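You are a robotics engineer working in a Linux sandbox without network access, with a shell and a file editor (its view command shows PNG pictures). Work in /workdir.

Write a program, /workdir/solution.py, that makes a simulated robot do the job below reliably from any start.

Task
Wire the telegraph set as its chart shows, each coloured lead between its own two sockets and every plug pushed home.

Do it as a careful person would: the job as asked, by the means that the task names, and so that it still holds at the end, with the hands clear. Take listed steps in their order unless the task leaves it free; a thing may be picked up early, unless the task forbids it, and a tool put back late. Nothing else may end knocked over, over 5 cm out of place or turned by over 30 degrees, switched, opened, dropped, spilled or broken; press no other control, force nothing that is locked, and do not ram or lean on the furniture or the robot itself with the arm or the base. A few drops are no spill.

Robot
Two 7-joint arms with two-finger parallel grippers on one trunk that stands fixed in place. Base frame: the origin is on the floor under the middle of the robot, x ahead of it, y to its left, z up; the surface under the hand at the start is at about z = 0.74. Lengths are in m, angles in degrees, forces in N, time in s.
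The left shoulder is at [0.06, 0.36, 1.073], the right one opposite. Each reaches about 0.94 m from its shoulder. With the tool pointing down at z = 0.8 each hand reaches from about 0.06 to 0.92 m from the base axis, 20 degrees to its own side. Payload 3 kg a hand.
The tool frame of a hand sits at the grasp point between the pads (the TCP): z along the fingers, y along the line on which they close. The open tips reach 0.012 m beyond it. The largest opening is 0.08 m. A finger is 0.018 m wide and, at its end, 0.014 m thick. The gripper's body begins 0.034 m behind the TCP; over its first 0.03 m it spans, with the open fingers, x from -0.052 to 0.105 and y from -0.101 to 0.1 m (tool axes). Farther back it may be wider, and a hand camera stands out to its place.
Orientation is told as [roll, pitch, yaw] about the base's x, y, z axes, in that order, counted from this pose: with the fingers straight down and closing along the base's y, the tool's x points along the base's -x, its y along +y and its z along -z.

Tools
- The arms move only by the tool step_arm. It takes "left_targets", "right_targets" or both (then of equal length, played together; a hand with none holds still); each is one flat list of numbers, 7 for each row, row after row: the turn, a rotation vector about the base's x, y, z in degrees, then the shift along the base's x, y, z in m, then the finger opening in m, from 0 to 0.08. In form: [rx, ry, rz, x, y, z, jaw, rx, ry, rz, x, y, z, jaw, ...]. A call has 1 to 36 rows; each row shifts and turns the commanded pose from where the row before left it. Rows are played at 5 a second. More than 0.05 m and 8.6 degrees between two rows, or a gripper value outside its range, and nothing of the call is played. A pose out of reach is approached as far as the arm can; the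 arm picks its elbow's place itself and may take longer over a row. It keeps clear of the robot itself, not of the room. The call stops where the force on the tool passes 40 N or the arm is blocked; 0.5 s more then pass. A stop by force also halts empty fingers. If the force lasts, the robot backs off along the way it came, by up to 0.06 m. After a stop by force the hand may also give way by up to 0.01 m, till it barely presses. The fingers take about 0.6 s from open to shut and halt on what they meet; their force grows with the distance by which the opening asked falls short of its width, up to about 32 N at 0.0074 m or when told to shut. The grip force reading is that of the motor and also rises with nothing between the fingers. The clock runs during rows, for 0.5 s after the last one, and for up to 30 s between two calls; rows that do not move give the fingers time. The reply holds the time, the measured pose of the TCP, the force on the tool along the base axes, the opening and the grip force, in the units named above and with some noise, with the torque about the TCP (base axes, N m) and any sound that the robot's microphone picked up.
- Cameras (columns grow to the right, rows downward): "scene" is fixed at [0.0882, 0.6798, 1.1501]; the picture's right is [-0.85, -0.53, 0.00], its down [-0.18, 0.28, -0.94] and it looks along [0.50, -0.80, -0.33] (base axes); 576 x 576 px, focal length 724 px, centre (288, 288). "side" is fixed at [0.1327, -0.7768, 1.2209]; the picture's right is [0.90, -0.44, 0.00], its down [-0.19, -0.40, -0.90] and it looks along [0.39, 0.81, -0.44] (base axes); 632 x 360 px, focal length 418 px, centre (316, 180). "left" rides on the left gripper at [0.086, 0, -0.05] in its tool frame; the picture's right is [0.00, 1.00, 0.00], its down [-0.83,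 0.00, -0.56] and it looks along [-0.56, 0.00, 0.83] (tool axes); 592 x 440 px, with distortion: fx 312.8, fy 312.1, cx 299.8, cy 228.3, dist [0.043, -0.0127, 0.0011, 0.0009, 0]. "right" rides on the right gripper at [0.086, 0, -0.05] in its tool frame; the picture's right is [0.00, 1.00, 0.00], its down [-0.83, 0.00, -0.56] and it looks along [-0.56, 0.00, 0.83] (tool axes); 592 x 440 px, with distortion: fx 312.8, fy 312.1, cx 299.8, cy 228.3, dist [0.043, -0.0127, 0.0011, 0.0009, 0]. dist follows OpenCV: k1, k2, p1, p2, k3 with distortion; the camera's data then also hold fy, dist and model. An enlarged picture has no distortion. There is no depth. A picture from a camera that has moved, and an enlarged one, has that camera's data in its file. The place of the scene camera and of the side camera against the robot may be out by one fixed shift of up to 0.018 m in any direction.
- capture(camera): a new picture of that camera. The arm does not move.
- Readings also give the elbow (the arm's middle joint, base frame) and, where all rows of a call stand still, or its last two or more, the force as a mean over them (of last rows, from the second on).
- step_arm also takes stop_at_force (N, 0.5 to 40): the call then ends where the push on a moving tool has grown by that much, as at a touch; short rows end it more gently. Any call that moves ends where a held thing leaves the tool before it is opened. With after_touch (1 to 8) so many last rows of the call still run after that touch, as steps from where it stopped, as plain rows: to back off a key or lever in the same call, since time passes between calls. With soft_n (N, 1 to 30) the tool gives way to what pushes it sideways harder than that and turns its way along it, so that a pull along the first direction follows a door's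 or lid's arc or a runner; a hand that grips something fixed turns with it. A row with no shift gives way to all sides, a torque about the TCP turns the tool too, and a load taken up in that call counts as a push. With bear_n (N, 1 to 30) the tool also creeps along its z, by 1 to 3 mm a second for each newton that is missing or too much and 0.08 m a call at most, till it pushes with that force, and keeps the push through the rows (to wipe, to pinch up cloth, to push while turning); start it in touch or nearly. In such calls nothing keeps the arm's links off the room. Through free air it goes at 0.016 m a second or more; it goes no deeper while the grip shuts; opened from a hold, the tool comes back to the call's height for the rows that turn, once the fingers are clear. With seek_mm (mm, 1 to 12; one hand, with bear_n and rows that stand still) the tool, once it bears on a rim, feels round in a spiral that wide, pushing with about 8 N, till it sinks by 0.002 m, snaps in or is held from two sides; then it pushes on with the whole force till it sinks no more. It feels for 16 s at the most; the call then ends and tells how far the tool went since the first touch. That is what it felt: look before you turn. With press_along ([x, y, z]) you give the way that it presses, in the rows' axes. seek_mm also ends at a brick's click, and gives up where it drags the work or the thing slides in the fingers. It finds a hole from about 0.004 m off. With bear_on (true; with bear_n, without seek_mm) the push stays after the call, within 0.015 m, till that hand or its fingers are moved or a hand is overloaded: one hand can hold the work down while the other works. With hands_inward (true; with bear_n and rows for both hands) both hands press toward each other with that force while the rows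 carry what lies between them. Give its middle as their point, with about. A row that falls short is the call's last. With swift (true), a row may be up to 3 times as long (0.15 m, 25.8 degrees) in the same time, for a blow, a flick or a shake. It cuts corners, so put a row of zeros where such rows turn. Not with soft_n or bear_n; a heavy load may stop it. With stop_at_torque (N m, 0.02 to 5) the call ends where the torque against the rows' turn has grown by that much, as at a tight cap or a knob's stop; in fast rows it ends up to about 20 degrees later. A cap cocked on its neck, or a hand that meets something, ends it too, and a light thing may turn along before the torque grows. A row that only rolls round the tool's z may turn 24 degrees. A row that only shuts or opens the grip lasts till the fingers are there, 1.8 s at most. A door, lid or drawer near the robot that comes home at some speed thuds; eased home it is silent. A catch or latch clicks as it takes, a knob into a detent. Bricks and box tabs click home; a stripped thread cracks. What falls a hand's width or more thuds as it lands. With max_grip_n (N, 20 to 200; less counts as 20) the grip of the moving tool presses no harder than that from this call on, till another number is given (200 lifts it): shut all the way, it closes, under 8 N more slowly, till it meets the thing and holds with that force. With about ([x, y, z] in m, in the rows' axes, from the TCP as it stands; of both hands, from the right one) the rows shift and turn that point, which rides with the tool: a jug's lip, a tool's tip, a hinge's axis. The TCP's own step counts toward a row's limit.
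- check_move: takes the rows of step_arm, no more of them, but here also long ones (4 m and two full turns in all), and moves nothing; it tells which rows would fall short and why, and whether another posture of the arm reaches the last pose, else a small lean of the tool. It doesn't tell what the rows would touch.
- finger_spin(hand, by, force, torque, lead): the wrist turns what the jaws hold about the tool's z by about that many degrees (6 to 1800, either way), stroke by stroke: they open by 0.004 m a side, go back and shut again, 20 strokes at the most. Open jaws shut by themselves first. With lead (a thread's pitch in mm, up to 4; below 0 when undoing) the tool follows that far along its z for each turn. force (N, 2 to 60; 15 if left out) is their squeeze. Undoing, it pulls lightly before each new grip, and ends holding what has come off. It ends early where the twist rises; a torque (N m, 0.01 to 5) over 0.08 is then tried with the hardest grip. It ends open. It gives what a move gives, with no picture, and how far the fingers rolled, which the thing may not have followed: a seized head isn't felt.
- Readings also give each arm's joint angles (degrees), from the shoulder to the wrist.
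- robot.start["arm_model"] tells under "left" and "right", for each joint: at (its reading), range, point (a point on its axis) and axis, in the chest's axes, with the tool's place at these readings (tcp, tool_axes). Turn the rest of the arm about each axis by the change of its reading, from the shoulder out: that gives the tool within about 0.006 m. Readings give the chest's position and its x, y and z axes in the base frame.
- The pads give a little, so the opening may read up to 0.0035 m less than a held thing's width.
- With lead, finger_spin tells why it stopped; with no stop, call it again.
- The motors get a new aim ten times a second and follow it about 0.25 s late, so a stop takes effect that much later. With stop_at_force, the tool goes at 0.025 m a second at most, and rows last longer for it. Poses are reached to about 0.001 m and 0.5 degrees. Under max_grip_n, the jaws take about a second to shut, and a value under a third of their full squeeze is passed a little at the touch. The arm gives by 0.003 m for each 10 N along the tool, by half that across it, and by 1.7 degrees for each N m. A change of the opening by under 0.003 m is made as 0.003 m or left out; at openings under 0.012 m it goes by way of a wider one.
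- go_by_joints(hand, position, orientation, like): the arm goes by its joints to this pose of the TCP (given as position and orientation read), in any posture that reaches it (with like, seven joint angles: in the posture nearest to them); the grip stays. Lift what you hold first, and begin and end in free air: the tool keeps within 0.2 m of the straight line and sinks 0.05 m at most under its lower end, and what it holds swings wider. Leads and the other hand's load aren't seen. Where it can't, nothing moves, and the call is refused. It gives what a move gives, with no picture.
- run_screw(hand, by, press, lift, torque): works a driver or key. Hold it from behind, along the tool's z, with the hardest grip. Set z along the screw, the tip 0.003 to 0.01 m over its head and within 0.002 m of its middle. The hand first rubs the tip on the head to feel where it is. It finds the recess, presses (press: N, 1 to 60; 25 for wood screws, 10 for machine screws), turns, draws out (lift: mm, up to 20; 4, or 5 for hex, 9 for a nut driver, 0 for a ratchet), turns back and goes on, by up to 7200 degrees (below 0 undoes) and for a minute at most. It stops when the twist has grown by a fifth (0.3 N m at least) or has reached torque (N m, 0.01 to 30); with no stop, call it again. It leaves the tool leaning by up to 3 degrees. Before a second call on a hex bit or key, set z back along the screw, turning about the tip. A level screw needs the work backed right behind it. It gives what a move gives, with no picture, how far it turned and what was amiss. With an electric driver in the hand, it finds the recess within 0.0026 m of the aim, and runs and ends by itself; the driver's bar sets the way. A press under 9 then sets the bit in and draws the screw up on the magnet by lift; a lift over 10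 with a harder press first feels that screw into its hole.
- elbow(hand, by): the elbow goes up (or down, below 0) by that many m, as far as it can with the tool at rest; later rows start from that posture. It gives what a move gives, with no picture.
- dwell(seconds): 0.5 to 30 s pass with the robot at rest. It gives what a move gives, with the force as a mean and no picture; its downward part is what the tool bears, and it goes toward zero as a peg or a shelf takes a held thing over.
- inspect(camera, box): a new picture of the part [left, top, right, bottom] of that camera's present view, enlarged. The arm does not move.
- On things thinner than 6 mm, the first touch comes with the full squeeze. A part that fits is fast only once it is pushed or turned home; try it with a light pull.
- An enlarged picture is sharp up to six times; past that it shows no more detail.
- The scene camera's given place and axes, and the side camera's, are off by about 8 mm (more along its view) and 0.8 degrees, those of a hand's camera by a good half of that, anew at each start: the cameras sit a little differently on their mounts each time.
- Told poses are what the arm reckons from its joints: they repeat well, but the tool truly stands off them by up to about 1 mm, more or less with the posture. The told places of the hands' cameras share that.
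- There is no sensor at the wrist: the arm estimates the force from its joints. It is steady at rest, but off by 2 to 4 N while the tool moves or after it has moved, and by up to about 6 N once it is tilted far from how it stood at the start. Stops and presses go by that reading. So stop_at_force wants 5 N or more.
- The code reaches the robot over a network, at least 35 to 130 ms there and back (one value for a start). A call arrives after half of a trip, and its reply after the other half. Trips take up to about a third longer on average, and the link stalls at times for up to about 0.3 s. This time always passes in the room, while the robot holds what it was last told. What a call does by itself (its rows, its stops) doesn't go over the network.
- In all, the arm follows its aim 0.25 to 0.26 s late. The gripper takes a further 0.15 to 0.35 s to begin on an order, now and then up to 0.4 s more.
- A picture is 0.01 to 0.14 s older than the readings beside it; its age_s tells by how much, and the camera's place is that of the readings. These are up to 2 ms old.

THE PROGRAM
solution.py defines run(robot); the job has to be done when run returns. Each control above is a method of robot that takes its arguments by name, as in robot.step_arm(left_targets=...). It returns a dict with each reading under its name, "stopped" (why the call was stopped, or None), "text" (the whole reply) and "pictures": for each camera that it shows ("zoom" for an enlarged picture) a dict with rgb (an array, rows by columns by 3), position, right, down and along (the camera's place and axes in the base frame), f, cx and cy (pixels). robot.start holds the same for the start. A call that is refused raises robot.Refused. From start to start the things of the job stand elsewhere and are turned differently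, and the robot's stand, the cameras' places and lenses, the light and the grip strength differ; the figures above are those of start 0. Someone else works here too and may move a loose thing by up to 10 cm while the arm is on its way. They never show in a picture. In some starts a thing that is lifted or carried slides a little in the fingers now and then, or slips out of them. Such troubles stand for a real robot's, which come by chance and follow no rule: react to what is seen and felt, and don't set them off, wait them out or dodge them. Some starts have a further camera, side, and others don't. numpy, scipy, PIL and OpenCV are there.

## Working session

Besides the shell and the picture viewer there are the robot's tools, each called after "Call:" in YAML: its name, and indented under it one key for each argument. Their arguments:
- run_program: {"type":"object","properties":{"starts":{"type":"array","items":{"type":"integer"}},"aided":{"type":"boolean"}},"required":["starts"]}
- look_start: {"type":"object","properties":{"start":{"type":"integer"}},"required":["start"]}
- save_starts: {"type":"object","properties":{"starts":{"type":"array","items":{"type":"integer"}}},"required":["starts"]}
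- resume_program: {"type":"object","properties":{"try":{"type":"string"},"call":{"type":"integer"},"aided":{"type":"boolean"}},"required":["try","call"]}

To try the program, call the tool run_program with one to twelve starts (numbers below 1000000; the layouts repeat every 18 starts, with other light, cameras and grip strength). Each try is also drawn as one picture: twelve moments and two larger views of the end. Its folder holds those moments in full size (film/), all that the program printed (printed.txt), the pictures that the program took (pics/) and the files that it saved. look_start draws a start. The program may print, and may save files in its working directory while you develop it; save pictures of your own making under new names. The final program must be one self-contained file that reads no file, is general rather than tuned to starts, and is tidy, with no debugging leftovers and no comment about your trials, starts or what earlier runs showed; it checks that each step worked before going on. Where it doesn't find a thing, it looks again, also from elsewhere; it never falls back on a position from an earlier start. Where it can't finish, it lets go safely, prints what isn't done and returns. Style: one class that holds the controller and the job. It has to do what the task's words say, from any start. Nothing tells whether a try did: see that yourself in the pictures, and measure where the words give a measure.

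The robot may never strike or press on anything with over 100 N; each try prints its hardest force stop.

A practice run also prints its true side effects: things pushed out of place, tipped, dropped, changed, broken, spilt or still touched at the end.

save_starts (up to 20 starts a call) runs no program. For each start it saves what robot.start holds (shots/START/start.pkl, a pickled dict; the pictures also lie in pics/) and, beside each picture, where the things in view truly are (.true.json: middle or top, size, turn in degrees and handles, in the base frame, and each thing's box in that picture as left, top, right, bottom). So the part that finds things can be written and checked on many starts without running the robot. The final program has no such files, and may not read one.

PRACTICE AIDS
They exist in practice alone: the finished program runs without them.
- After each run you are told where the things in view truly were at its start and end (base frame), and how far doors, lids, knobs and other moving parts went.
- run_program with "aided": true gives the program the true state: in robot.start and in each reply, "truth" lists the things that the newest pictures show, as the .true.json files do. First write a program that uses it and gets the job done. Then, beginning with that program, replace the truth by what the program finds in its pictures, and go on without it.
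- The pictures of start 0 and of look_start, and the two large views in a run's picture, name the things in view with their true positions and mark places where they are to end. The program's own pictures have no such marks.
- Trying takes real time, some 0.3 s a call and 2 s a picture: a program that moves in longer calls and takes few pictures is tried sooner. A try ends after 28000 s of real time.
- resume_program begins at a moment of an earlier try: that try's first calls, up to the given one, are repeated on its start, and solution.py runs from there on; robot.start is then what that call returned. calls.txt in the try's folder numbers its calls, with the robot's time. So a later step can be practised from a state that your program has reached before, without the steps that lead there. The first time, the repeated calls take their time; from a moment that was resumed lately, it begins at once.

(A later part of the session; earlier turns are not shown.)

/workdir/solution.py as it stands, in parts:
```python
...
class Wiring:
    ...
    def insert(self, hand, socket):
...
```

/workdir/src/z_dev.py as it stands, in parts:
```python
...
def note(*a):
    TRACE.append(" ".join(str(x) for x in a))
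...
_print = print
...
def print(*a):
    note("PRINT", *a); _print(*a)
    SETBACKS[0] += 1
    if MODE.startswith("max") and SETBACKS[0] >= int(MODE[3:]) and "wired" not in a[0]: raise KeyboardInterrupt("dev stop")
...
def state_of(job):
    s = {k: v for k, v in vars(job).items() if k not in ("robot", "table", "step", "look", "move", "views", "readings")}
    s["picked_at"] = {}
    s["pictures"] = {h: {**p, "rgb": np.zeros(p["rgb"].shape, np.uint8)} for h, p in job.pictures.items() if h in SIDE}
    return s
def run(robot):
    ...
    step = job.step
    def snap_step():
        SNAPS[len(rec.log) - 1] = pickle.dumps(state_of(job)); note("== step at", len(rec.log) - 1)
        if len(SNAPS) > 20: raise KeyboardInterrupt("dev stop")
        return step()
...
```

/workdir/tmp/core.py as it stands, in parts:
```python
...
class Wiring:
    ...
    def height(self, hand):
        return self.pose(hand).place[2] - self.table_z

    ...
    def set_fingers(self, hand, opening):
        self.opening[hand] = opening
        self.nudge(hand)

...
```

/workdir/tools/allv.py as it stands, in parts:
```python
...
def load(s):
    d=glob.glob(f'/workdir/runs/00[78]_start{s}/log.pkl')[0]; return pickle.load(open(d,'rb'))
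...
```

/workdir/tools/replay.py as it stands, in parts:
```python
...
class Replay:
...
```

View /workdir/runs/033_start23/film.png

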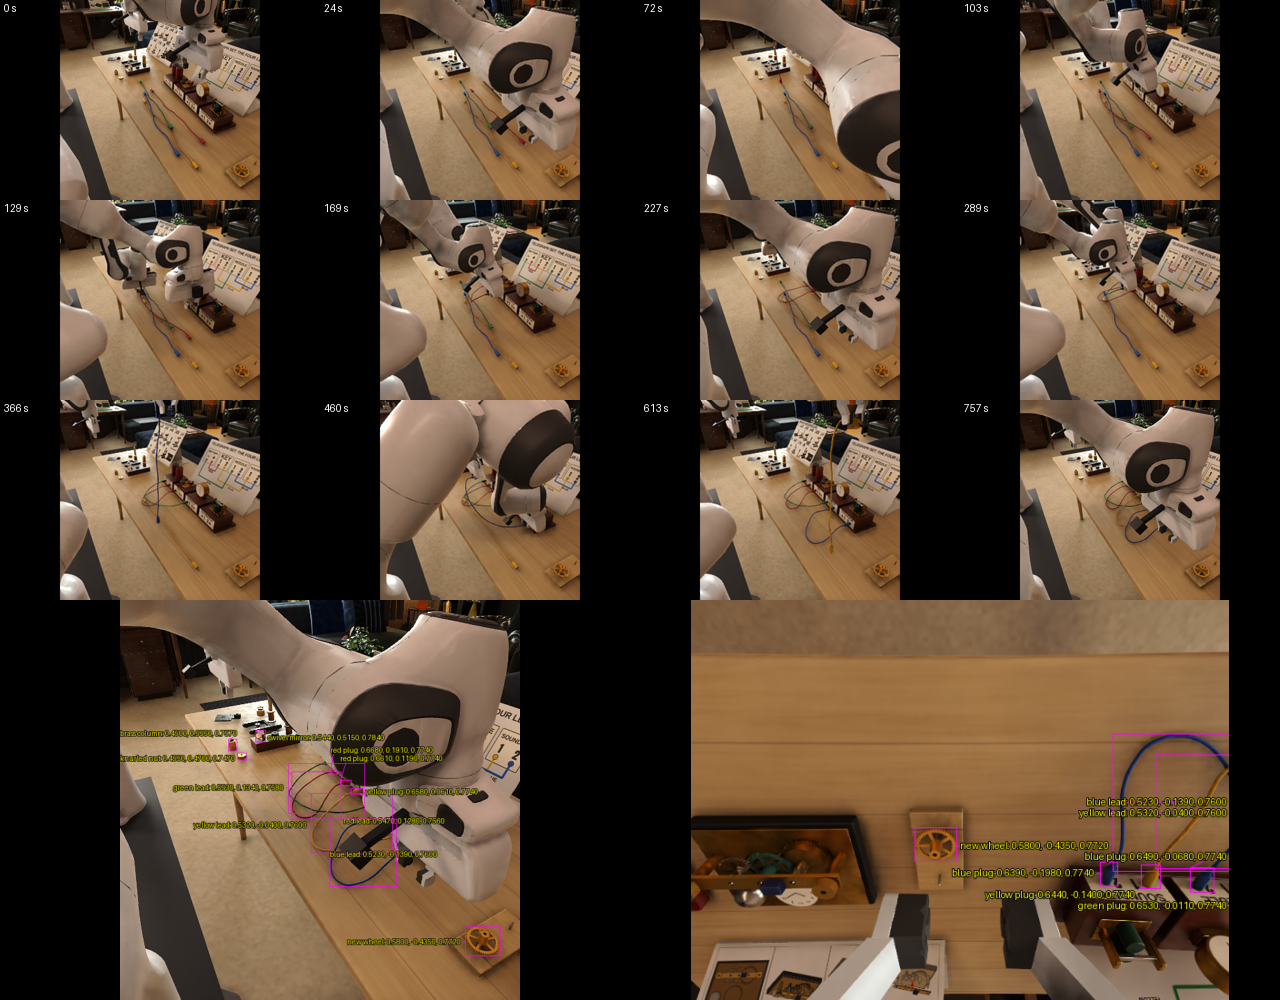

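```bash
cd /workdir && python3 - <<'E'
import pickle,re
log=pickle.load(open('runs/033_start23/log.pkl','rb'))
for i in (258,259,260,261,262,264,279,280,281):
    n,k,r=log[i]
    print(i,n,r.get('left_position'),r.get('left_orientation'),r.get('left_joint angles'),r.get('right_position'),r['text'][:500] if n=='check_move' else '')
print(log[0][2]['arm_model']['left']['range'])
E
grep -n "stops so far" -B4 runs/033_start1008/trace.txt | head -8 | cut -c1-420; grep -n "#22[5-9]\|#23[0-3]" runs/033_start24/trace.txt | cut -c1-200
```

```text
258 step_arm [0.4582, 0.3337, 0.7554] [-0.4, -11.8, 75.6] [35.2, 24.5, -27.3, 153.6, -13.3, 3.2, 99.0] [0.4014, -0.123, 0.7539] 
259 step_arm [0.4582, 0.3337, 0.7553] [-0.4, -11.8, 75.6] [35.2, 24.6, -27.3, 153.6, -13.3, 3.2, 99.1] [0.4014, -0.1229, 0.7551] 
260 step_arm [0.4582, 0.3337, 0.7552] [-0.4, -11.8, 75.6] [35.2, 24.6, -27.3, 153.6, -13.3, 3.2, 99.1] [0.4014, -0.1229, 0.7551] 
261 step_arm [0.4398, 0.3382, 0.994] [0.1, -11.9, 75.4] [49.4, -30.9, -42.1, 154.0, -39.5, 56.5, 111.3] [0.4076, -0.0901, 0.9932] 
262 step_arm [0.4852, 0.2702, 0.9933] [0.0, -12.3, -4.1] [70.6, -33.6, -60.4, 151.2, -47.1, 43.5, 41.8] [0.4617, -0.0291, 0.9938] 
264 step_arm [0.5205, 0.0915, 0.9193] [0.0, -11.8, -4.3] [147.3, -17.0, -118.1, 135.4, -40.0, 31.3, 56.1] [0.5816, -0.1648, 0.8433] 
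279 step_arm [0.5206, 0.0914, 0.9192] [0.0, -11.8, -4.3] [147.2, -17.1, -118.0, 135.4, -40.1, 31.3, 56.2] [0.6338, -0.198, 0.7833] 
280 step_arm [0.5207, 0.0913, 0.9191] [0.1, -11.8, -4.3] [147.2, -17.1, -118.0, 135.4, -40.1, 31.3, 56.2] [0.6266, -0.1981, 0.9192] 
281 check_move None None None None left hand would fall short: row 3 (row 3: joint 1, 2 at its end (1 is at the shoulder); short by 0.015 m and 0.0 degrees; no clear posture reaches the last pose from here; it does with the tool turned by [-15.0, 1.0, -3.0] degrees about the base axes)
[[-164.0, 164.0], [-99.0, 99.0], [-164.0, 164.0], [6.0, 174.0], [-164.0, 164.0], [-33.0, 179.0], [-209.0, 119.0]]
388-      #339 t518.1  r [0.325, -0.2282, 0.9189] [0.0, -12.2, -102.6] F[0.5, -1.0, -0.9] o0.026 
389-      #340 inspect {'camera': 'right', 'box': [187, 19, 415, 190]}
390-      #341 t519.6  r [0.3222, -0.231, 0.799] [-0.1, -12.0, -102.5] F[0.0, 0.0, -0.4] o0.026 
391-      #342 t522.1 {'stop_at_force': 8} r [0.3222, -0.2309, 0.7605] [-0.1, -11.9, -102.5] F[0.2, -1.9, -0.9] o0.026 
392:      #343 t524.2 {'stop_at_force': 6} r [0.3226, -0.2316, 0.7541] [-0.1, -11.9, -102.4] F[-0.5, 0.4, 0.5] o0.026 stopped in row 8 (right hand): the force on the tool passed its limit at 40 N (the readings are from after the stop); the commanded pose is now the measured one stops so far: 1, the hardest at 40 N
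393:      #344 t525.0  r [0.3227, -0.2316, 0.7549] [-0.1, -11.9, -102.5] F[-0.4, -0.2, -0.5] o0.026  stops so far: 1, the hardest at 40 N
394-< touch_down True 0.0s
395:      #345 t526.3  r [0.3226, -0.2317, 0.7549] [-0.1, -11.9, -102.5] F[-0.3, -0.3, -0.4] o0.013  stops so far: 1, the hardest at 40 N
255:      #225 t343.7  l [0.4406, 0.3602, 0.755] [0.1, -11.9, 88.4] F[-1.2, -2.2, -0.3] o0.0128 
257:      #226 t347.9  r [0.354, -0.0886, 0.9193] [0.1, -11.8, -97.1] F[0.3, 1.0, 0.4] o0.0258 
258:      #227 inspect {'camera': 'right', 'box': [173, 12, 410, 190]}
259:      #228 t349.6  r [0.3532, -0.093, 0.7989] [-0.1, -12.2, -97.2] F[-0.1, 0.4, 1.0] o0.0258 
260:      #229 t352.2 {'stop_at_force': 8} r [0.3549, -0.0912, 0.7604] [0.0, -12.2, -97.1] F[-2.3, 1.5, 2.0] o0.0255 
261:      #230 t353.8 {'stop_at_force': 6} r [0.355, -0.0911, 0.76] [0.4, -12.2, -97.3] F[-2.2, 1.1, 3.7] o0.0258 stopped in row 5 (right hand): the force on the tool changed by as much as was asked; 
262:      #231 t354.6  r [0.3542, -0.0922, 0.7596] [-0.5, -11.9, -96.6] F[-1.7, 1.7, 3.0] o0.0255 
264:      #232 t355.6  r [0.3538, -0.0922, 0.7596] [-0.5, -11.9, -96.6] F[-1.8, 1.2, 2.6] o0.0258 
265:      #233 t357.2  r [0.355, -0.0825, 0.9186] [0.2, -11.6, -96.8] F[0.7, 1.1, 0.2] o0.0258 
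```

```bash
cd /workdir && cat > tools/jumps.py <<'E'
# things that moved between two calls while no hand held anything or was low
import pickle,glob,sys,numpy as np
for d in sorted(sum([glob.glob(f'runs/{a}') for a in sys.argv[1:]],[])):
    try: log=pickle.load(open(d+'/log.pkl','rb'))
    except Exception: continue
    seen={}; out=[]; busy=-1; 
    for i,(n,k,r) in enumerate(log):
        if 'left_position' in r:
            for h in ('left','right'):
                if r[h+'_position'][2]<0.86 or 0.003<r[h+'_opening']<0.02: busy=i+1
        cur={}
        for t in r.get('truth') or []: cur.setdefault(t['name'],[]).append(np.array(t['centre']))
        for name,cs in cur.items():
            if name in seen and not name.endswith('plug'):
                j,old=seen[name]; dd=np.linalg.norm(cs[0]-old[0])
                if dd>0.012 and (j>busy or not name.endswith('lead')): out.append(f'#{j}-{i} {name} {dd:.3f}')
            seen[name]=(i,cs)
    if out: print(d[5:],' | '.join(out)[:300])
E
python3 tools/jumps.py '0[0-3]*' 2>&1 | tail -30; grep -l "left the tool" runs/*/trace.txt; grep -c "sits badly\|has slipped" runs/0[23]*/trace.txt | grep -v ":0"
```

```text
Traceback (most recent call last):
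  File "/workdir/tools/jumps.py", line 7, in <module>
    for i,(n,k,r) in enumerate(log):
          ^^^^^^^
ValueError: too many values to unpack (expected 3)
runs/014_start6/trace.txt
runs/023_start46/trace.txt
runs/020_start3/trace.txt:3
runs/020_start5/trace.txt:3
runs/021_start19/trace.txt:3
runs/021_start46/trace.txt:3
runs/027_start18/trace.txt:3
runs/027_start22/trace.txt:3
```

```bash
cd /workdir && python3 tools/jumps.py '01[4-9]*' '0[23]*' 2>&1 | tail -30; grep -h -B3 "left the tool" runs/*/trace.txt | cut -c1-260; grep -h -B2 "^! held_plug\|^! insert.*badly" runs/02[017]*/trace.txt | grep -v inspect | cut -c1-200
```

```text
014_start3 #164-200 telegraph set 0.021
014_start6 #241-242 telegraph set 0.023 | #666-667 yellow lead 0.149 | #666-667 blue lead 0.085 | #658-667 telegraph set 0.044
020_start10 #39-56 telegraph set 0.097 | #62-71 telegraph set 0.055
020_start6 #224-225 blue lead 0.237 | #402-403 blue lead 0.093
021_start46 #546-573 telegraph set 0.014
028_start32 #181-182 thumb nut 0.162 | #200-207 thumb nut 0.162 | #221-229 thumb nut 0.162 | #239-246 thumb nut 0.162 | #252-287 thumb nut 0.162 | #307-314 thumb nut 0.162 | #318-328 thumb nut 0.162 | #338-345 thumb nut 0.162
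033_start24 #158-187 thumb nut 0.162 | #206-214 thumb nut 0.162
      #241 t356.0 {'bear_n': 30, 'seek_mm': 1} r [0.5865, 0.0662, 0.7855] [-0.8, -8.1, -1.4] F[-7.6, -2.0, -4.2] o0.0125  the right tool went since the first touch: [0.0006, 0.0, 0.0001]
< push_home False 0.1s
      #242 t357.6  r [0.5576, 0.0656, 0.7877] [-0.4, -9.5, -1.8] F[20.2, 0.4, -8.2] o0.0121 
      #243 t358.6  r [0.5422, 0.0681, 0.8382] [-0.5, -8.6, -1.3] F[0.1, -0.2, -0.5] o0.0 stopped in row 3 (right hand): the held thing left the tool; the commanded pose is now the measured one
--
      #14 t68.7  l [0.6071, 0.1862, 0.7759] [-0.2, -0.4, 78.6] F[12.6, 1.1, -4.2] o0.0131 
      #15 t69.7  l [0.5993, 0.1853, 0.7762] [-0.5, -0.5, 78.5] F[19.8, -0.5, -3.9] o0.0133 
      #16 t70.7  l [0.5908, 0.1838, 0.7777] [-0.9, -0.1, 78.5] F[20.0, 1.0, -2.6] o0.0133 
      #17 t72.5  l [0.5722, 0.1806, 0.7745] [0.1, -0.2, 78.0] F[0.6, -1.3, 0.9] o0.0 stopped in row 2 (left hand): the held thing left the tool; the commanded pose is now the measured one
< fit_held_plug ([ 0.0121 -0.0003 -0.0079], -25.22, 1.159) 0.4s
! insert RuntimeError('the plug sits badly in the fingers')
--
< fit_held_plug ([ 0.0158 -0.0001 -0.0119], -26.06, 1.09) 0.4s
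! insert RuntimeError('the plug sits badly in the fingers')
--
< fit_held_plug ([ 0.0132  0.0002 -0.0209], -34.41, 1.104) 0.4s
! insert RuntimeError('the plug sits badly in the fingers')
--
< fit_held_plug ([ 0.0149  0.0004 -0.0033], 1.427, 1.029) 0.5s
! insert RuntimeError('the plug sits badly in the fingers')
--
< fit_held_plug ([ 0.0093  0.0002 -0.0096], -20.7, 1.068) 0.5s
! insert RuntimeError('the plug sits badly in the fingers')
--
< fit_held_plug ([ 0.0108  0.0001 -0.017 ], -33.29, 1.128) 0.5s
! insert RuntimeError('the plug sits badly in the fingers')
```

```bash
cd /workdir && sed -i 's/if len(SNAPS) > 20/if len(SNAPS) > 26/; s/def snap_step/def snap_step/' src/z_dev.py && cat > tmp/x_fault.py <<'E'
def experiment(job, rec):
    import zlib
    rng = np.random.default_rng(zlib.crc32(rec.start["pictures"]["left"]["rgb"].tobytes()))
    kinds = ["both", "hang", "second", "near", "first"]
    plan = {k: int(rng.integers(0, 4 if k != "hang" else 2)) for k in rng.choice(kinds, 2, replace=False, p=[.2, .25, .15, .25, .15])}
    _print("faults", {str(k): v for k, v in plan.items()})
    count = Counter()
    def drop(kind, hand):
        count[kind] += 1
        if plan.get(kind) == count[kind] - 1:
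            note("FAULT", kind, hand)
            job.set_fingers(hand, 0.02); job.set_fingers(hand, 0.0)
            raise RuntimeError("the lead has slipped out of the fingers")
    draw, aim_at = job.draw, job.aim_at
    def new_draw(paths):
        draw(paths)
        if len(paths) == 2: drop("both", str(rng.choice(list(paths))))
        elif job.height(next(iter(paths))) > 0.4: drop("hang", next(iter(paths)))
    def new_aim(hand, socket):
        if len(job.holding) == 1: drop("second", hand)
        place = aim_at(hand, socket)
        drop("near" if len(job.holding) == 1 else "first", hand)
        return place
    job.draw, job.aim_at = new_draw, new_aim
    job.run()
E
python3 tools/build.py full - tmp/x_fault.py
```

```text
(no output)
```

Call:
run_program:
  starts: [100,101,102,103,104,105,106,107]
  aided: true

```text
start 100: the program ran to its end; ended at 0 s after 0 calls; force stops 0; side effects: none; picture: runs/034_start100/film.png
truly, at the start (base frame, m): red lead middle [0.713, 0.076, 0.743]; red plug middle [0.759, 0.31, 0.747], turned -11.0 degrees; red plug middle [0.666, -0.157, 0.747], turned 170.0 degrees; yellow lead middle [0.515, -0.031, 0.743]; yellow plug middle [0.505, 0.207, 0.747], turned 3.0 degrees; yellow plug middle [0.527, -0.268, 0.747], turned -177.0 degrees; blue lead middle [0.586, -0.123, 0.743]; blue plug middle [0.582, 0.115, 0.747], turned 0.0 degrees; blue plug middle [0.586, -0.361, 0.747], turned -180.0 degrees; green lead middle [0.491, -0.123, 0.743]; green plug middle [0.474, 0.115, 0.747], turned 4.0 degrees; green plug middle [0.506, -0.36, 0.747], turned -176.0 degrees; swivel mirror middle [0.594, 0.415, 0.784], turned -75.0 degrees; lens tube middle [0.705, 0.415, 0.8], turned -90.0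 degrees; knurled nut middle [0.505, 0.37, 0.747], turned -90.0 degrees; new wheel middle [0.63, -0.535, 0.772], turned -90.0 degrees
truly, at the end (base frame, m): red lead middle [0.713, 0.076, 0.743]; red plug middle [0.759, 0.31, 0.747], turned -11.0 degrees; red plug middle [0.666, -0.157, 0.747], turned 170.0 degrees; yellow lead middle [0.515, -0.031, 0.743]; yellow plug middle [0.505, 0.207, 0.747], turned 3.0 degrees; yellow plug middle [0.527, -0.268, 0.747], turned -177.0 degrees; blue lead middle [0.586, -0.123, 0.743]; blue plug middle [0.582, 0.115, 0.747], turned 0.0 degrees; blue plug middle [0.586, -0.361, 0.747], turned -180.0 degrees; green lead middle [0.491, -0.123, 0.743]; green plug middle [0.474, 0.115, 0.747], turned 4.0 degrees; green plug middle [0.506, -0.36, 0.747], turned -176.0 degrees; swivel mirror middle [0.594, 0.415, 0.784], turned -75.0 degrees; lens tube middle [0.705, 0.415, 0.8], turned -90.0 degrees; knurled nut middle [0.505, 0.37, 0.747], turned -90.0 degrees; new wheel middle [0.63, -0.535, 0.772], turned -90.0 degrees
faults {'hang': 0, 'near': 0}
Traceback (most recent call last):
  File "solution.py", line 1498, in run
    if "experiment" in globals(): experiment(job, rec)
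                                  ~~~~~~~~~~^^^^^^^^^^
  File "solution.py", line 1533, in experiment
    job.run()
    ~~~~~~~^^
  File "solution.py", line 1398, in run
    done = self.attempt(self.step)
  File "solution.py", line 1391, in attempt
    return action()
  File "solution.py", line 1493, in snap_step
    SNAPS[len(rec.log) - 1] = pickle.dumps(state_of(job)); note("== step at", len(rec.log) - 1)
                              ~~~~~~~~~~~~^^^^^^^^^^^^^^^
AttributeError: Can't get local object 'experiment.<locals>.new_draw'

steps:

start 101: the program ran to its end; ended at 0 s after 0 calls; force stops 0; side effects: none; picture: runs/034_start101/film.png
truly, at the start (base frame, m): red lead middle [0.49, 0.036, 0.743]; red plug middle [0.497, 0.274, 0.747], turned -2.0 degrees; red plug middle [0.482, -0.202, 0.747], turned 178.0 degrees; yellow lead middle [0.358, -0.138, 0.743]; yellow plug middle [0.349, 0.099, 0.747], turned 9.0 degrees; yellow plug middle [0.365, -0.376, 0.747], turned -177.0 degrees; blue lead middle [0.436, -0.089, 0.743]; blue plug middle [0.451, 0.149, 0.747], turned -4.0 degrees; blue plug middle [0.419, -0.326, 0.747], turned 176.0 degrees; green lead middle [0.337, 0.049, 0.743]; green plug middle [0.335, 0.287, 0.747], turned 0.0 degrees; green plug middle [0.336, -0.189, 0.747], turned 177.0 degrees; lens tube middle [0.555, 0.465, 0.8], turned -90.0 degrees; swivel mirror middle [0.444, 0.465, 0.784], turned -75.0 degrees; black eyepiece middle [0.5, 0.465, 0.77], turned -90.0 degrees; new wheel middle [0.48, -0.485, 0.772], turned -90.0 degrees
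truly, at the end (base frame, m): red lead middle [0.49, 0.036, 0.743]; red plug middle [0.497, 0.274, 0.747], turned -2.0 degrees; red plug middle [0.482, -0.202, 0.747], turned 178.0 degrees; yellow lead middle [0.358, -0.138, 0.743]; yellow plug middle [0.349, 0.099, 0.747], turned 9.0 degrees; yellow plug middle [0.365, -0.376, 0.747], turned -177.0 degrees; blue lead middle [0.436, -0.089, 0.743]; blue plug middle [0.451, 0.149, 0.747], turned -4.0 degrees; blue plug middle [0.419, -0.326, 0.747], turned 176.0 degrees; green lead middle [0.337, 0.049, 0.743]; green plug middle [0.335, 0.287, 0.747], turned 0.0 degrees; green plug middle [0.336, -0.189, 0.747], turned 177.0 degrees; lens tube middle [0.555, 0.465, 0.8], turned -90.0 degrees; swivel mirror middle [0.444, 0.465, 0.784], turned -75.0 degrees; black eyepiece middle [0.5, 0.465, 0.77], turned -90.0 degrees; new wheel middle [0.48, -0.485, 0.772], turned -90.0 degrees
faults {'hang': 1, 'both': 1}
Traceback (most recent call last):
  File "solution.py", line 1498, in run
    if "experiment" in globals(): experiment(job, rec)
                                  ~~~~~~~~~~^^^^^^^^^^
  File "solution.py", line 1533, in experiment
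    job.run()
    ~~~~~~~^^
  File "solution.py", line 1398, in run
    done = self.attempt(self.step)
  File "solution.py", line 1391, in attempt
    return action()
  File "solution.py", line 1493, in snap_step
    SNAPS[len(rec.log) - 1] = pickle.dumps(state_of(job)); note("== step at", len(rec.log) - 1)
                              ~~~~~~~~~~~~^^^^^^^^^^^^^^^
AttributeError: Can't get local object 'experiment.<locals>.new_draw'

steps:

start 102: the program ran to its end; ended at 0 s after 0 calls; force stops 0; side effects: none; picture: runs/034_start102/film.png
truly, at the start (base frame, m): red lead middle [0.537, -0.038, 0.743]; red plug middle [0.555, 0.199, 0.747], turned -4.0 degrees; red plug middle [0.518, -0.276, 0.747], turned 176.0 degrees; yellow lead middle [0.464, -0.139, 0.743]; yellow plug middle [0.515, 0.09, 0.747], turned -23.0 degrees; yellow plug middle [0.457, -0.376, 0.747], turned -179.0 degrees; blue lead middle [0.446, -0.003, 0.743]; blue plug middle [0.454, 0.235, 0.747], turned -1.0 degrees; blue plug middle [0.437, -0.241, 0.747], turned 178.0 degrees; green lead middle [0.361, -0.072, 0.743]; green plug middle [0.368, 0.166, 0.747], turned -2.0 degrees; green plug middle [0.352, -0.31, 0.747], turned 178.0 degrees; telegraph set middle [0.651, -0.015, 0.813], turned -91.0 degrees; lens tube middle [0.605, 0.465, 0.8], turned -90.0 degrees; swivel mirror middle [0.494, 0.465, 0.784], turned -75.0 degrees; black eyepiece middle [0.55, 0.465, 0.77], turned -90.0 degrees
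truly, at the end (base frame, m): red lead middle [0.537, -0.038, 0.743]; red plug middle [0.555, 0.199, 0.747], turned -4.0 degrees; red plug middle [0.518, -0.276, 0.747], turned 176.0 degrees; yellow lead middle [0.464, -0.139, 0.743]; yellow plug middle [0.515, 0.09, 0.747], turned -23.0 degrees; yellow plug middle [0.457, -0.376, 0.747], turned -179.0 degrees; blue lead middle [0.446, -0.003, 0.743]; blue plug middle [0.454, 0.235, 0.747], turned -1.0 degrees; blue plug middle [0.437, -0.241, 0.747], turned 178.0 degrees; green lead middle [0.361, -0.072, 0.743]; green plug middle [0.368, 0.166, 0.747], turned -2.0 degrees; green plug middle [0.352, -0.31, 0.747], turned 178.0 degrees; telegraph set middle [0.651, -0.015, 0.813], turned -91.0 degrees; lens tube middle [0.605, 0.465, 0.8], turned -90.0 degrees; swivel mirror middle [0.494, 0.465, 0.784], turned -75.0 degrees; black eyepiece middle [0.55, 0.465, 0.77], turned -90.0 degrees
faults {'near': 0, 'first': 0}
Traceback (most recent call last):
  File "solution.py", line 1498, in run
    if "experiment" in globals(): experiment(job, rec)
                                  ~~~~~~~~~~^^^^^^^^^^
  File "solution.py", line 1533, in experiment
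    job.run()
    ~~~~~~~^^
  File "solution.py", line 1398, in run
    done = self.attempt(self.step)
  File "solution.py", line 1391, in attempt
    return action()
  File "solution.py", line 1493, in snap_step
    SNAPS[len(rec.log) - 1] = pickle.dumps(state_of(job)); note("== step at", len(rec.log) - 1)
                              ~~~~~~~~~~~~^^^^^^^^^^^^^^^
AttributeError: Can't get local object 'experiment.<locals>.new_draw'

steps:

start 103: the program ran to its end; ended at 0 s after 0 calls; force stops 0; side effects: none; picture: runs/034_start103/film.png
truly, at the start (base frame, m): red lead middle [0.447, -0.02, 0.743]; red plug middle [0.454, 0.218, 0.747], turned -2.0 degrees; red plug middle [0.421, -0.255, 0.747], turned 168.0 degrees; yellow lead middle [0.351, 0.027, 0.743]; yellow plug middle [0.344, 0.265, 0.747], turned 1.0 degrees; yellow plug middle [0.394, -0.204, 0.747], turned -160.0 degrees; blue lead middle [0.437, -0.12, 0.743]; blue plug middle [0.41, 0.116, 0.747], turned 8.0 degrees; blue plug middle [0.476, -0.352, 0.747], turned -172.0 degrees; green lead middle [0.325, -0.099, 0.743]; green plug middle [0.301, 0.137, 0.747], turned 6.0 degrees; green plug middle [0.348, -0.336, 0.747], turned -174.0 degrees; telegraph set middle [0.625, -0.11, 0.813], turned -87.0 degrees; new wheel middle [0.48, -0.535, 0.772], turned -90.0 degrees; wheel stand middle [0.52, -0.535, 0.756], turned -90.0 degrees; wiring chart middle [0.827, -0.045, 0.873], turned -90.0 degrees
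truly, at the end (base frame, m): red lead middle [0.447, -0.02, 0.743]; red plug middle [0.454, 0.218, 0.747], turned -2.0 degrees; red plug middle [0.421, -0.255, 0.747], turned 168.0 degrees; yellow lead middle [0.351, 0.027, 0.743]; yellow plug middle [0.344, 0.265, 0.747], turned 1.0 degrees; yellow plug middle [0.394, -0.204, 0.747], turned -160.0 degrees; blue lead middle [0.437, -0.12, 0.743]; blue plug middle [0.41, 0.116, 0.747], turned 8.0 degrees; blue plug middle [0.476, -0.352, 0.747], turned -172.0 degrees; green lead middle [0.325, -0.099, 0.743]; green plug middle [0.301, 0.137, 0.747], turned 6.0 degrees; green plug middle [0.348, -0.336, 0.747], turned -174.0 degrees; telegraph set middle [0.625, -0.11, 0.813], turned -87.0 degrees; new wheel middle [0.48, -0.535, 0.772], turned -90.0 degrees; wheel stand middle [0.52, -0.535, 0.756], turned -90.0 degrees; wiring chart middle [0.827, -0.045, 0.873], turned -90.0 degrees
faults {'both': 1, 'first': 1}
Traceback (most recent call last):
  File "solution.py", line 1498, in run
    if "experiment" in globals(): experiment(job, rec)
                                  ~~~~~~~~~~^^^^^^^^^^
  File "solution.py", line 1533, in experiment
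    job.run()
    ~~~~~~~^^
  File "solution.py", line 1398, in run
    done = self.attempt(self.step)
  File "solution.py", line 1391, in attempt
    return action()
  File "solution.py", line 1493, in snap_step
    SNAPS[len(rec.log) - 1] = pickle.dumps(state_of(job)); note("== step at", len(rec.log) - 1)
                              ~~~~~~~~~~~~^^^^^^^^^^^^^^^
AttributeError: Can't get local object 'experiment.<locals>.new_draw'

steps:

start 104: the program ran to its end; ended at 0 s after 0 calls; force stops 0; side effects: none; picture: runs/034_start104/film.png
truly, at the start (base frame, m): red lead middle [0.516, 0.203, 0.743]; red plug middle [0.525, 0.436, 0.747], turned -14.0 degrees; red plug middle [0.499, -0.03, 0.747], turned 172.0 degrees; yellow lead middle [0.489, 0.146, 0.744]; yellow plug middle [0.547, 0.376, 0.747], turned -4.0 degrees; yellow plug middle [0.432, -0.083, 0.747], turned 169.0 degrees; blue lead middle [0.484, -0.024, 0.744]; blue plug middle [0.472, 0.215, 0.747], turned 0.0 degrees; blue plug middle [0.491, -0.262, 0.747], turned -179.0 degrees; green lead middle [0.362, 0.162, 0.743]; green plug middle [0.359, 0.4, 0.747], turned 0.0 degrees; green plug middle [0.362, -0.076, 0.747], turned -180.0 degrees; telegraph set middle [0.647, 0.05, 0.813], turned -95.0 degrees; lens tube middle [0.605, 0.565, 0.8], turned -90.0 degrees; swivel mirror middle [0.494, 0.565, 0.784], turned -75.0 degrees; black eyepiece middle [0.55, 0.565, 0.77], turned -90.0 degrees
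truly, at the end (base frame, m): red lead middle [0.516, 0.203, 0.743]; red plug middle [0.525, 0.436, 0.747], turned -14.0 degrees; red plug middle [0.499, -0.03, 0.747], turned 172.0 degrees; yellow lead middle [0.489, 0.146, 0.744]; yellow plug middle [0.547, 0.376, 0.747], turned -4.0 degrees; yellow plug middle [0.432, -0.083, 0.747], turned 169.0 degrees; blue lead middle [0.484, -0.024, 0.744]; blue plug middle [0.472, 0.215, 0.747], turned 0.0 degrees; blue plug middle [0.491, -0.262, 0.747], turned -179.0 degrees; green lead middle [0.362, 0.162, 0.743]; green plug middle [0.359, 0.4, 0.747], turned 0.0 degrees; green plug middle [0.362, -0.076, 0.747], turned -180.0 degrees; telegraph set middle [0.647, 0.05, 0.813], turned -95.0 degrees; lens tube middle [0.605, 0.565, 0.8], turned -90.0 degrees; swivel mirror middle [0.494, 0.565, 0.784], turned -75.0 degrees; black eyepiece middle [0.55, 0.565, 0.77], turned -90.0 degrees
faults {'both': 3, 'near': 1}
Traceback (most recent call last):
  File "solution.py", line 1498, in run
    if "experiment" in globals(): experiment(job, rec)
                                  ~~~~~~~~~~^^^^^^^^^^
  File "solution.py", line 1533, in experiment
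    job.run()
    ~~~~~~~^^
  File "solution.py", line 1398, in run
    done = self.attempt(self.step)
  File "solution.py", line 1391, in attempt
    return action()
  File "solution.py", line 1493, in snap_step
    SNAPS[len(rec.log) - 1] = pickle.dumps(state_of(job)); note("== step at", len(rec.log) - 1)
                              ~~~~~~~~~~~~^^^^^^^^^^^^^^^
AttributeError: Can't get local object 'experiment.<locals>.new_draw'

steps:

start 105: the program ran to its end; ended at 0 s after 0 calls; force stops 0; side effects: none; picture: runs/034_start105/film.png
truly, at the start (base frame, m): red lead middle [0.513, 0.058, 0.743]; red plug middle [0.563, 0.29, 0.747], turned -13.0 degrees; red plug middle [0.454, -0.171, 0.747], turned 167.0 degrees; yellow lead middle [0.439, -0.062, 0.743]; yellow plug middle [0.508, 0.166, 0.747], turned -16.0 degrees; yellow plug middle [0.373, -0.291, 0.747], turned 164.0 degrees; blue lead middle [0.503, -0.146, 0.743]; blue plug middle [0.558, 0.082, 0.747], turned -1.0 degrees; blue plug middle [0.441, -0.375, 0.747], turned 170.0 degrees; green lead middle [0.386, 0.079, 0.743]; green plug middle [0.437, 0.312, 0.747], turned -13.0 degrees; green plug middle [0.333, -0.153, 0.747], turned 167.0 degrees; lens tube middle [0.555, 0.465, 0.8], turned -90.0 degrees; telegraph set middle [0.637, -0.028, 0.813], turned -86.0 degrees; swivel mirror middle [0.444, 0.465, 0.784], turned -75.0 degrees; black eyepiece middle [0.5, 0.465, 0.77], turned -90.0 degrees
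truly, at the end (base frame, m): red lead middle [0.513, 0.058, 0.743]; red plug middle [0.563, 0.29, 0.747], turned -13.0 degrees; red plug middle [0.454, -0.171, 0.747], turned 167.0 degrees; yellow lead middle [0.439, -0.062, 0.743]; yellow plug middle [0.508, 0.166, 0.747], turned -16.0 degrees; yellow plug middle [0.373, -0.291, 0.747], turned 164.0 degrees; blue lead middle [0.503, -0.146, 0.743]; blue plug middle [0.558, 0.082, 0.747], turned -1.0 degrees; blue plug middle [0.441, -0.375, 0.747], turned 170.0 degrees; green lead middle [0.386, 0.079, 0.743]; green plug middle [0.437, 0.312, 0.747], turned -13.0 degrees; green plug middle [0.333, -0.153, 0.747], turned 167.0 degrees; lens tube middle [0.555, 0.465, 0.8], turned -90.0 degrees; telegraph set middle [0.637, -0.028, 0.813], turned -86.0 degrees; swivel mirror middle [0.444, 0.465, 0.784], turned -75.0 degrees; black eyepiece middle [0.5, 0.465, 0.77], turned -90.0 degrees
faults {'both': 1, 'hang': 1}
Traceback (most recent call last):
  File "solution.py", line 1498, in run
    if "experiment" in globals(): experiment(job, rec)
                                  ~~~~~~~~~~^^^^^^^^^^
  File "solution.py", line 1533, in experiment
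    job.run()
    ~~~~~~~^^
  File "solution.py", line 1398, in run
    done = self.attempt(self.step)
  File "solution.py", line 1391, in attempt
    return action()
  File "solution.py", line 1493, in snap_step
    SNAPS[len(rec.log) - 1] = pickle.dumps(state_of(job)); note("== step at", len(rec.log) - 1)
                              ~~~~~~~~~~~~^^^^^^^^^^^^^^^
AttributeError: Can't get local object 'experiment.<locals>.new_draw'

steps:

start 106: the program ran to its end; ended at 0 s after 0 calls; force stops 0; side effects: none; picture: runs/034_start106/film.png
truly, at the start (base frame, m): red lead middle [0.605, 0.075, 0.743]; red plug middle [0.586, 0.312, 0.747], turned 5.0 degrees; red plug middle [0.625, -0.162, 0.747], turned -175.0 degrees; yellow lead middle [0.506, -0.098, 0.743]; yellow plug middle [0.477, 0.139, 0.747], turned 12.0 degrees; yellow plug middle [0.527, -0.335, 0.747], turned -175.0 degrees; blue lead middle [0.538, -0.008, 0.743]; blue plug middle [0.546, 0.23, 0.747], turned -4.0 degrees; blue plug middle [0.565, -0.241, 0.747], turned -161.0 degrees; green lead middle [0.486, 0.17, 0.743]; green plug middle [0.5, 0.407, 0.747], turned -4.0 degrees; green plug middle [0.471, -0.068, 0.747], turned 176.0 degrees; knurled nut middle [0.505, 0.47, 0.747], turned -90.0 degrees; swivel mirror middle [0.594, 0.515, 0.784], turned -75.0 degrees; black eyepiece middle [0.65, 0.515, 0.77], turned -90.0 degrees; brass column middle [0.5, 0.555, 0.757], turned -90.0 degrees
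truly, at the end (base frame, m): red lead middle [0.605, 0.075, 0.743]; red plug middle [0.586, 0.312, 0.747], turned 5.0 degrees; red plug middle [0.625, -0.162, 0.747], turned -175.0 degrees; yellow lead middle [0.506, -0.098, 0.743]; yellow plug middle [0.477, 0.139, 0.747], turned 12.0 degrees; yellow plug middle [0.527, -0.335, 0.747], turned -175.0 degrees; blue lead middle [0.538, -0.008, 0.743]; blue plug middle [0.546, 0.23, 0.747], turned -4.0 degrees; blue plug middle [0.565, -0.241, 0.747], turned -161.0 degrees; green lead middle [0.486, 0.17, 0.743]; green plug middle [0.5, 0.407, 0.747], turned -4.0 degrees; green plug middle [0.471, -0.068, 0.747], turned 176.0 degrees; knurled nut middle [0.505, 0.47, 0.747], turned -90.0 degrees; swivel mirror middle [0.594, 0.515, 0.784], turned -75.0 degrees; black eyepiece middle [0.65, 0.515, 0.77], turned -90.0 degrees; brass column middle [0.5, 0.555, 0.757], turned -90.0 degrees
faults {'both': 1, 'near': 3}
Traceback (most recent call last):
  File "solution.py", line 1498, in run
    if "experiment" in globals(): experiment(job, rec)
                                  ~~~~~~~~~~^^^^^^^^^^
  File "solution.py", line 1533, in experiment
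    job.run()
    ~~~~~~~^^
  File "solution.py", line 1398, in run
    done = self.attempt(self.step)
  File "solution.py", line 1391, in attempt
    return action()
  File "solution.py", line 1493, in snap_step
    SNAPS[len(rec.log) - 1] = pickle.dumps(state_of(job)); note("== step at", len(rec.log) - 1)
                              ~~~~~~~~~~~~^^^^^^^^^^^^^^^
AttributeError: Can't get local object 'experiment.<locals>.new_draw'

steps:

start 107: the program ran to its end; ended at 0 s after 0 calls; force stops 0; side effects: none; picture: runs/034_start107/film.png
truly, at the start (base frame, m): red lead middle [0.533, 0.057, 0.743]; red plug middle [0.542, 0.294, 0.747], turned -2.0 degrees; red plug middle [0.526, -0.179, 0.747], turned 169.0 degrees; yellow lead middle [0.48, -0.222, 0.743]; yellow plug middle [0.455, 0.003, 0.747], turned -15.0 degrees; yellow plug middle [0.506, -0.453, 0.747], turned 168.0 degrees; blue lead middle [0.508, -0.149, 0.745]; blue plug middle [0.559, 0.08, 0.747], turned -2.0 degrees; blue plug middle [0.442, -0.377, 0.747], turned 168.0 degrees; green lead middle [0.42, -0.039, 0.743]; green plug middle [0.452, 0.196, 0.747], turned -8.0 degrees; green plug middle [0.385, -0.275, 0.747], turned 172.0 degrees; telegraph set middle [0.668, -0.069, 0.813], turned -93.0 degrees; new wheel middle [0.53, -0.535, 0.772], turned -90.0 degrees; wheel stand middle [0.57, -0.535, 0.756], turned -90.0 degrees; thumb nut middle [0.555, -0.664, 0.82], turned -90.0 degrees
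truly, at the end (base frame, m): red lead middle [0.533, 0.057, 0.743]; red plug middle [0.542, 0.294, 0.747], turned -2.0 degrees; red plug middle [0.526, -0.179, 0.747], turned 169.0 degrees; yellow lead middle [0.48, -0.222, 0.743]; yellow plug middle [0.455, 0.003, 0.747], turned -15.0 degrees; yellow plug middle [0.506, -0.453, 0.747], turned 168.0 degrees; blue lead middle [0.508, -0.149, 0.745]; blue plug middle [0.559, 0.08, 0.747], turned -2.0 degrees; blue plug middle [0.442, -0.377, 0.747], turned 168.0 degrees; green lead middle [0.42, -0.039, 0.743]; green plug middle [0.452, 0.196, 0.747], turned -8.0 degrees; green plug middle [0.385, -0.275, 0.747], turned 172.0 degrees; telegraph set middle [0.668, -0.069, 0.813], turned -93.0 degrees; new wheel middle [0.53, -0.535, 0.772], turned -90.0 degrees; wheel stand middle [0.57, -0.535, 0.756], turned -90.0 degrees; thumb nut middle [0.555, -0.664, 0.82], turned -90.0 degrees
faults {'both': 1, 'near': 3}
Traceback (most recent call last):
  File "solution.py", line 1498, in run
    if "experiment" in globals(): experiment(job, rec)
                                  ~~~~~~~~~~^^^^^^^^^^
  File "solution.py", line 1533, in experiment
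    job.run()
    ~~~~~~~^^
  File "solution.py", line 1398, in run
    done = self.attempt(self.step)
  File "solution.py", line 1391, in attempt
    return action()
  File "solution.py", line 1493, in snap_step
    SNAPS[len(rec.log) - 1] = pickle.dumps(state_of(job)); note("== step at", len(rec.log) - 1)
                              ~~~~~~~~~~~~^^^^^^^^^^^^^^^
AttributeError: Can't get local object 'experiment.<locals>.new_draw'

steps:
```

```bash
cd /workdir && sed -i 's/if k not in ("robot", "table", "step", "look", "move", "views", "readings")}/if k not in ("robot", "table", "views", "readings") and not callable(v)}/' src/z_dev.py && python3 tools/build.py full - tmp/x_fault.py && cat > tools/smoke.py <<'E'
# runs solution.py offline against a logged run, as far as the log fits
import sys,os; sys.path.insert(0,'/workdir/tools'); sys.path.insert(0,'/workdir')
import replay, importlib, tempfile
class R(replay.Replay):
    def __getattr__(self,name):
        f=replay.Replay.__getattr__(self,name)
        def g(**k):
            if self.i>int(sys.argv[2]): raise KeyboardInterrupt
            return f(**k)
        return g
r=R(sys.argv[1]); os.chdir(tempfile.mkdtemp()); import solution
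try: solution.run(r)
except KeyboardInterrupt: pass
print('reached',r.i)
E
python3 tools/smoke.py 033_start37 60
```

```text
faults {'second': 3, 'hang': 0}
setback: the lead has slipped out of the fingers
setback: the left arm fell short
setback: the left arm fell short
setback: the left arm fell short
setback: the left arm fell short
setback: the left arm fell short
setback: the left arm fell short
steps: relay
reached 61
```

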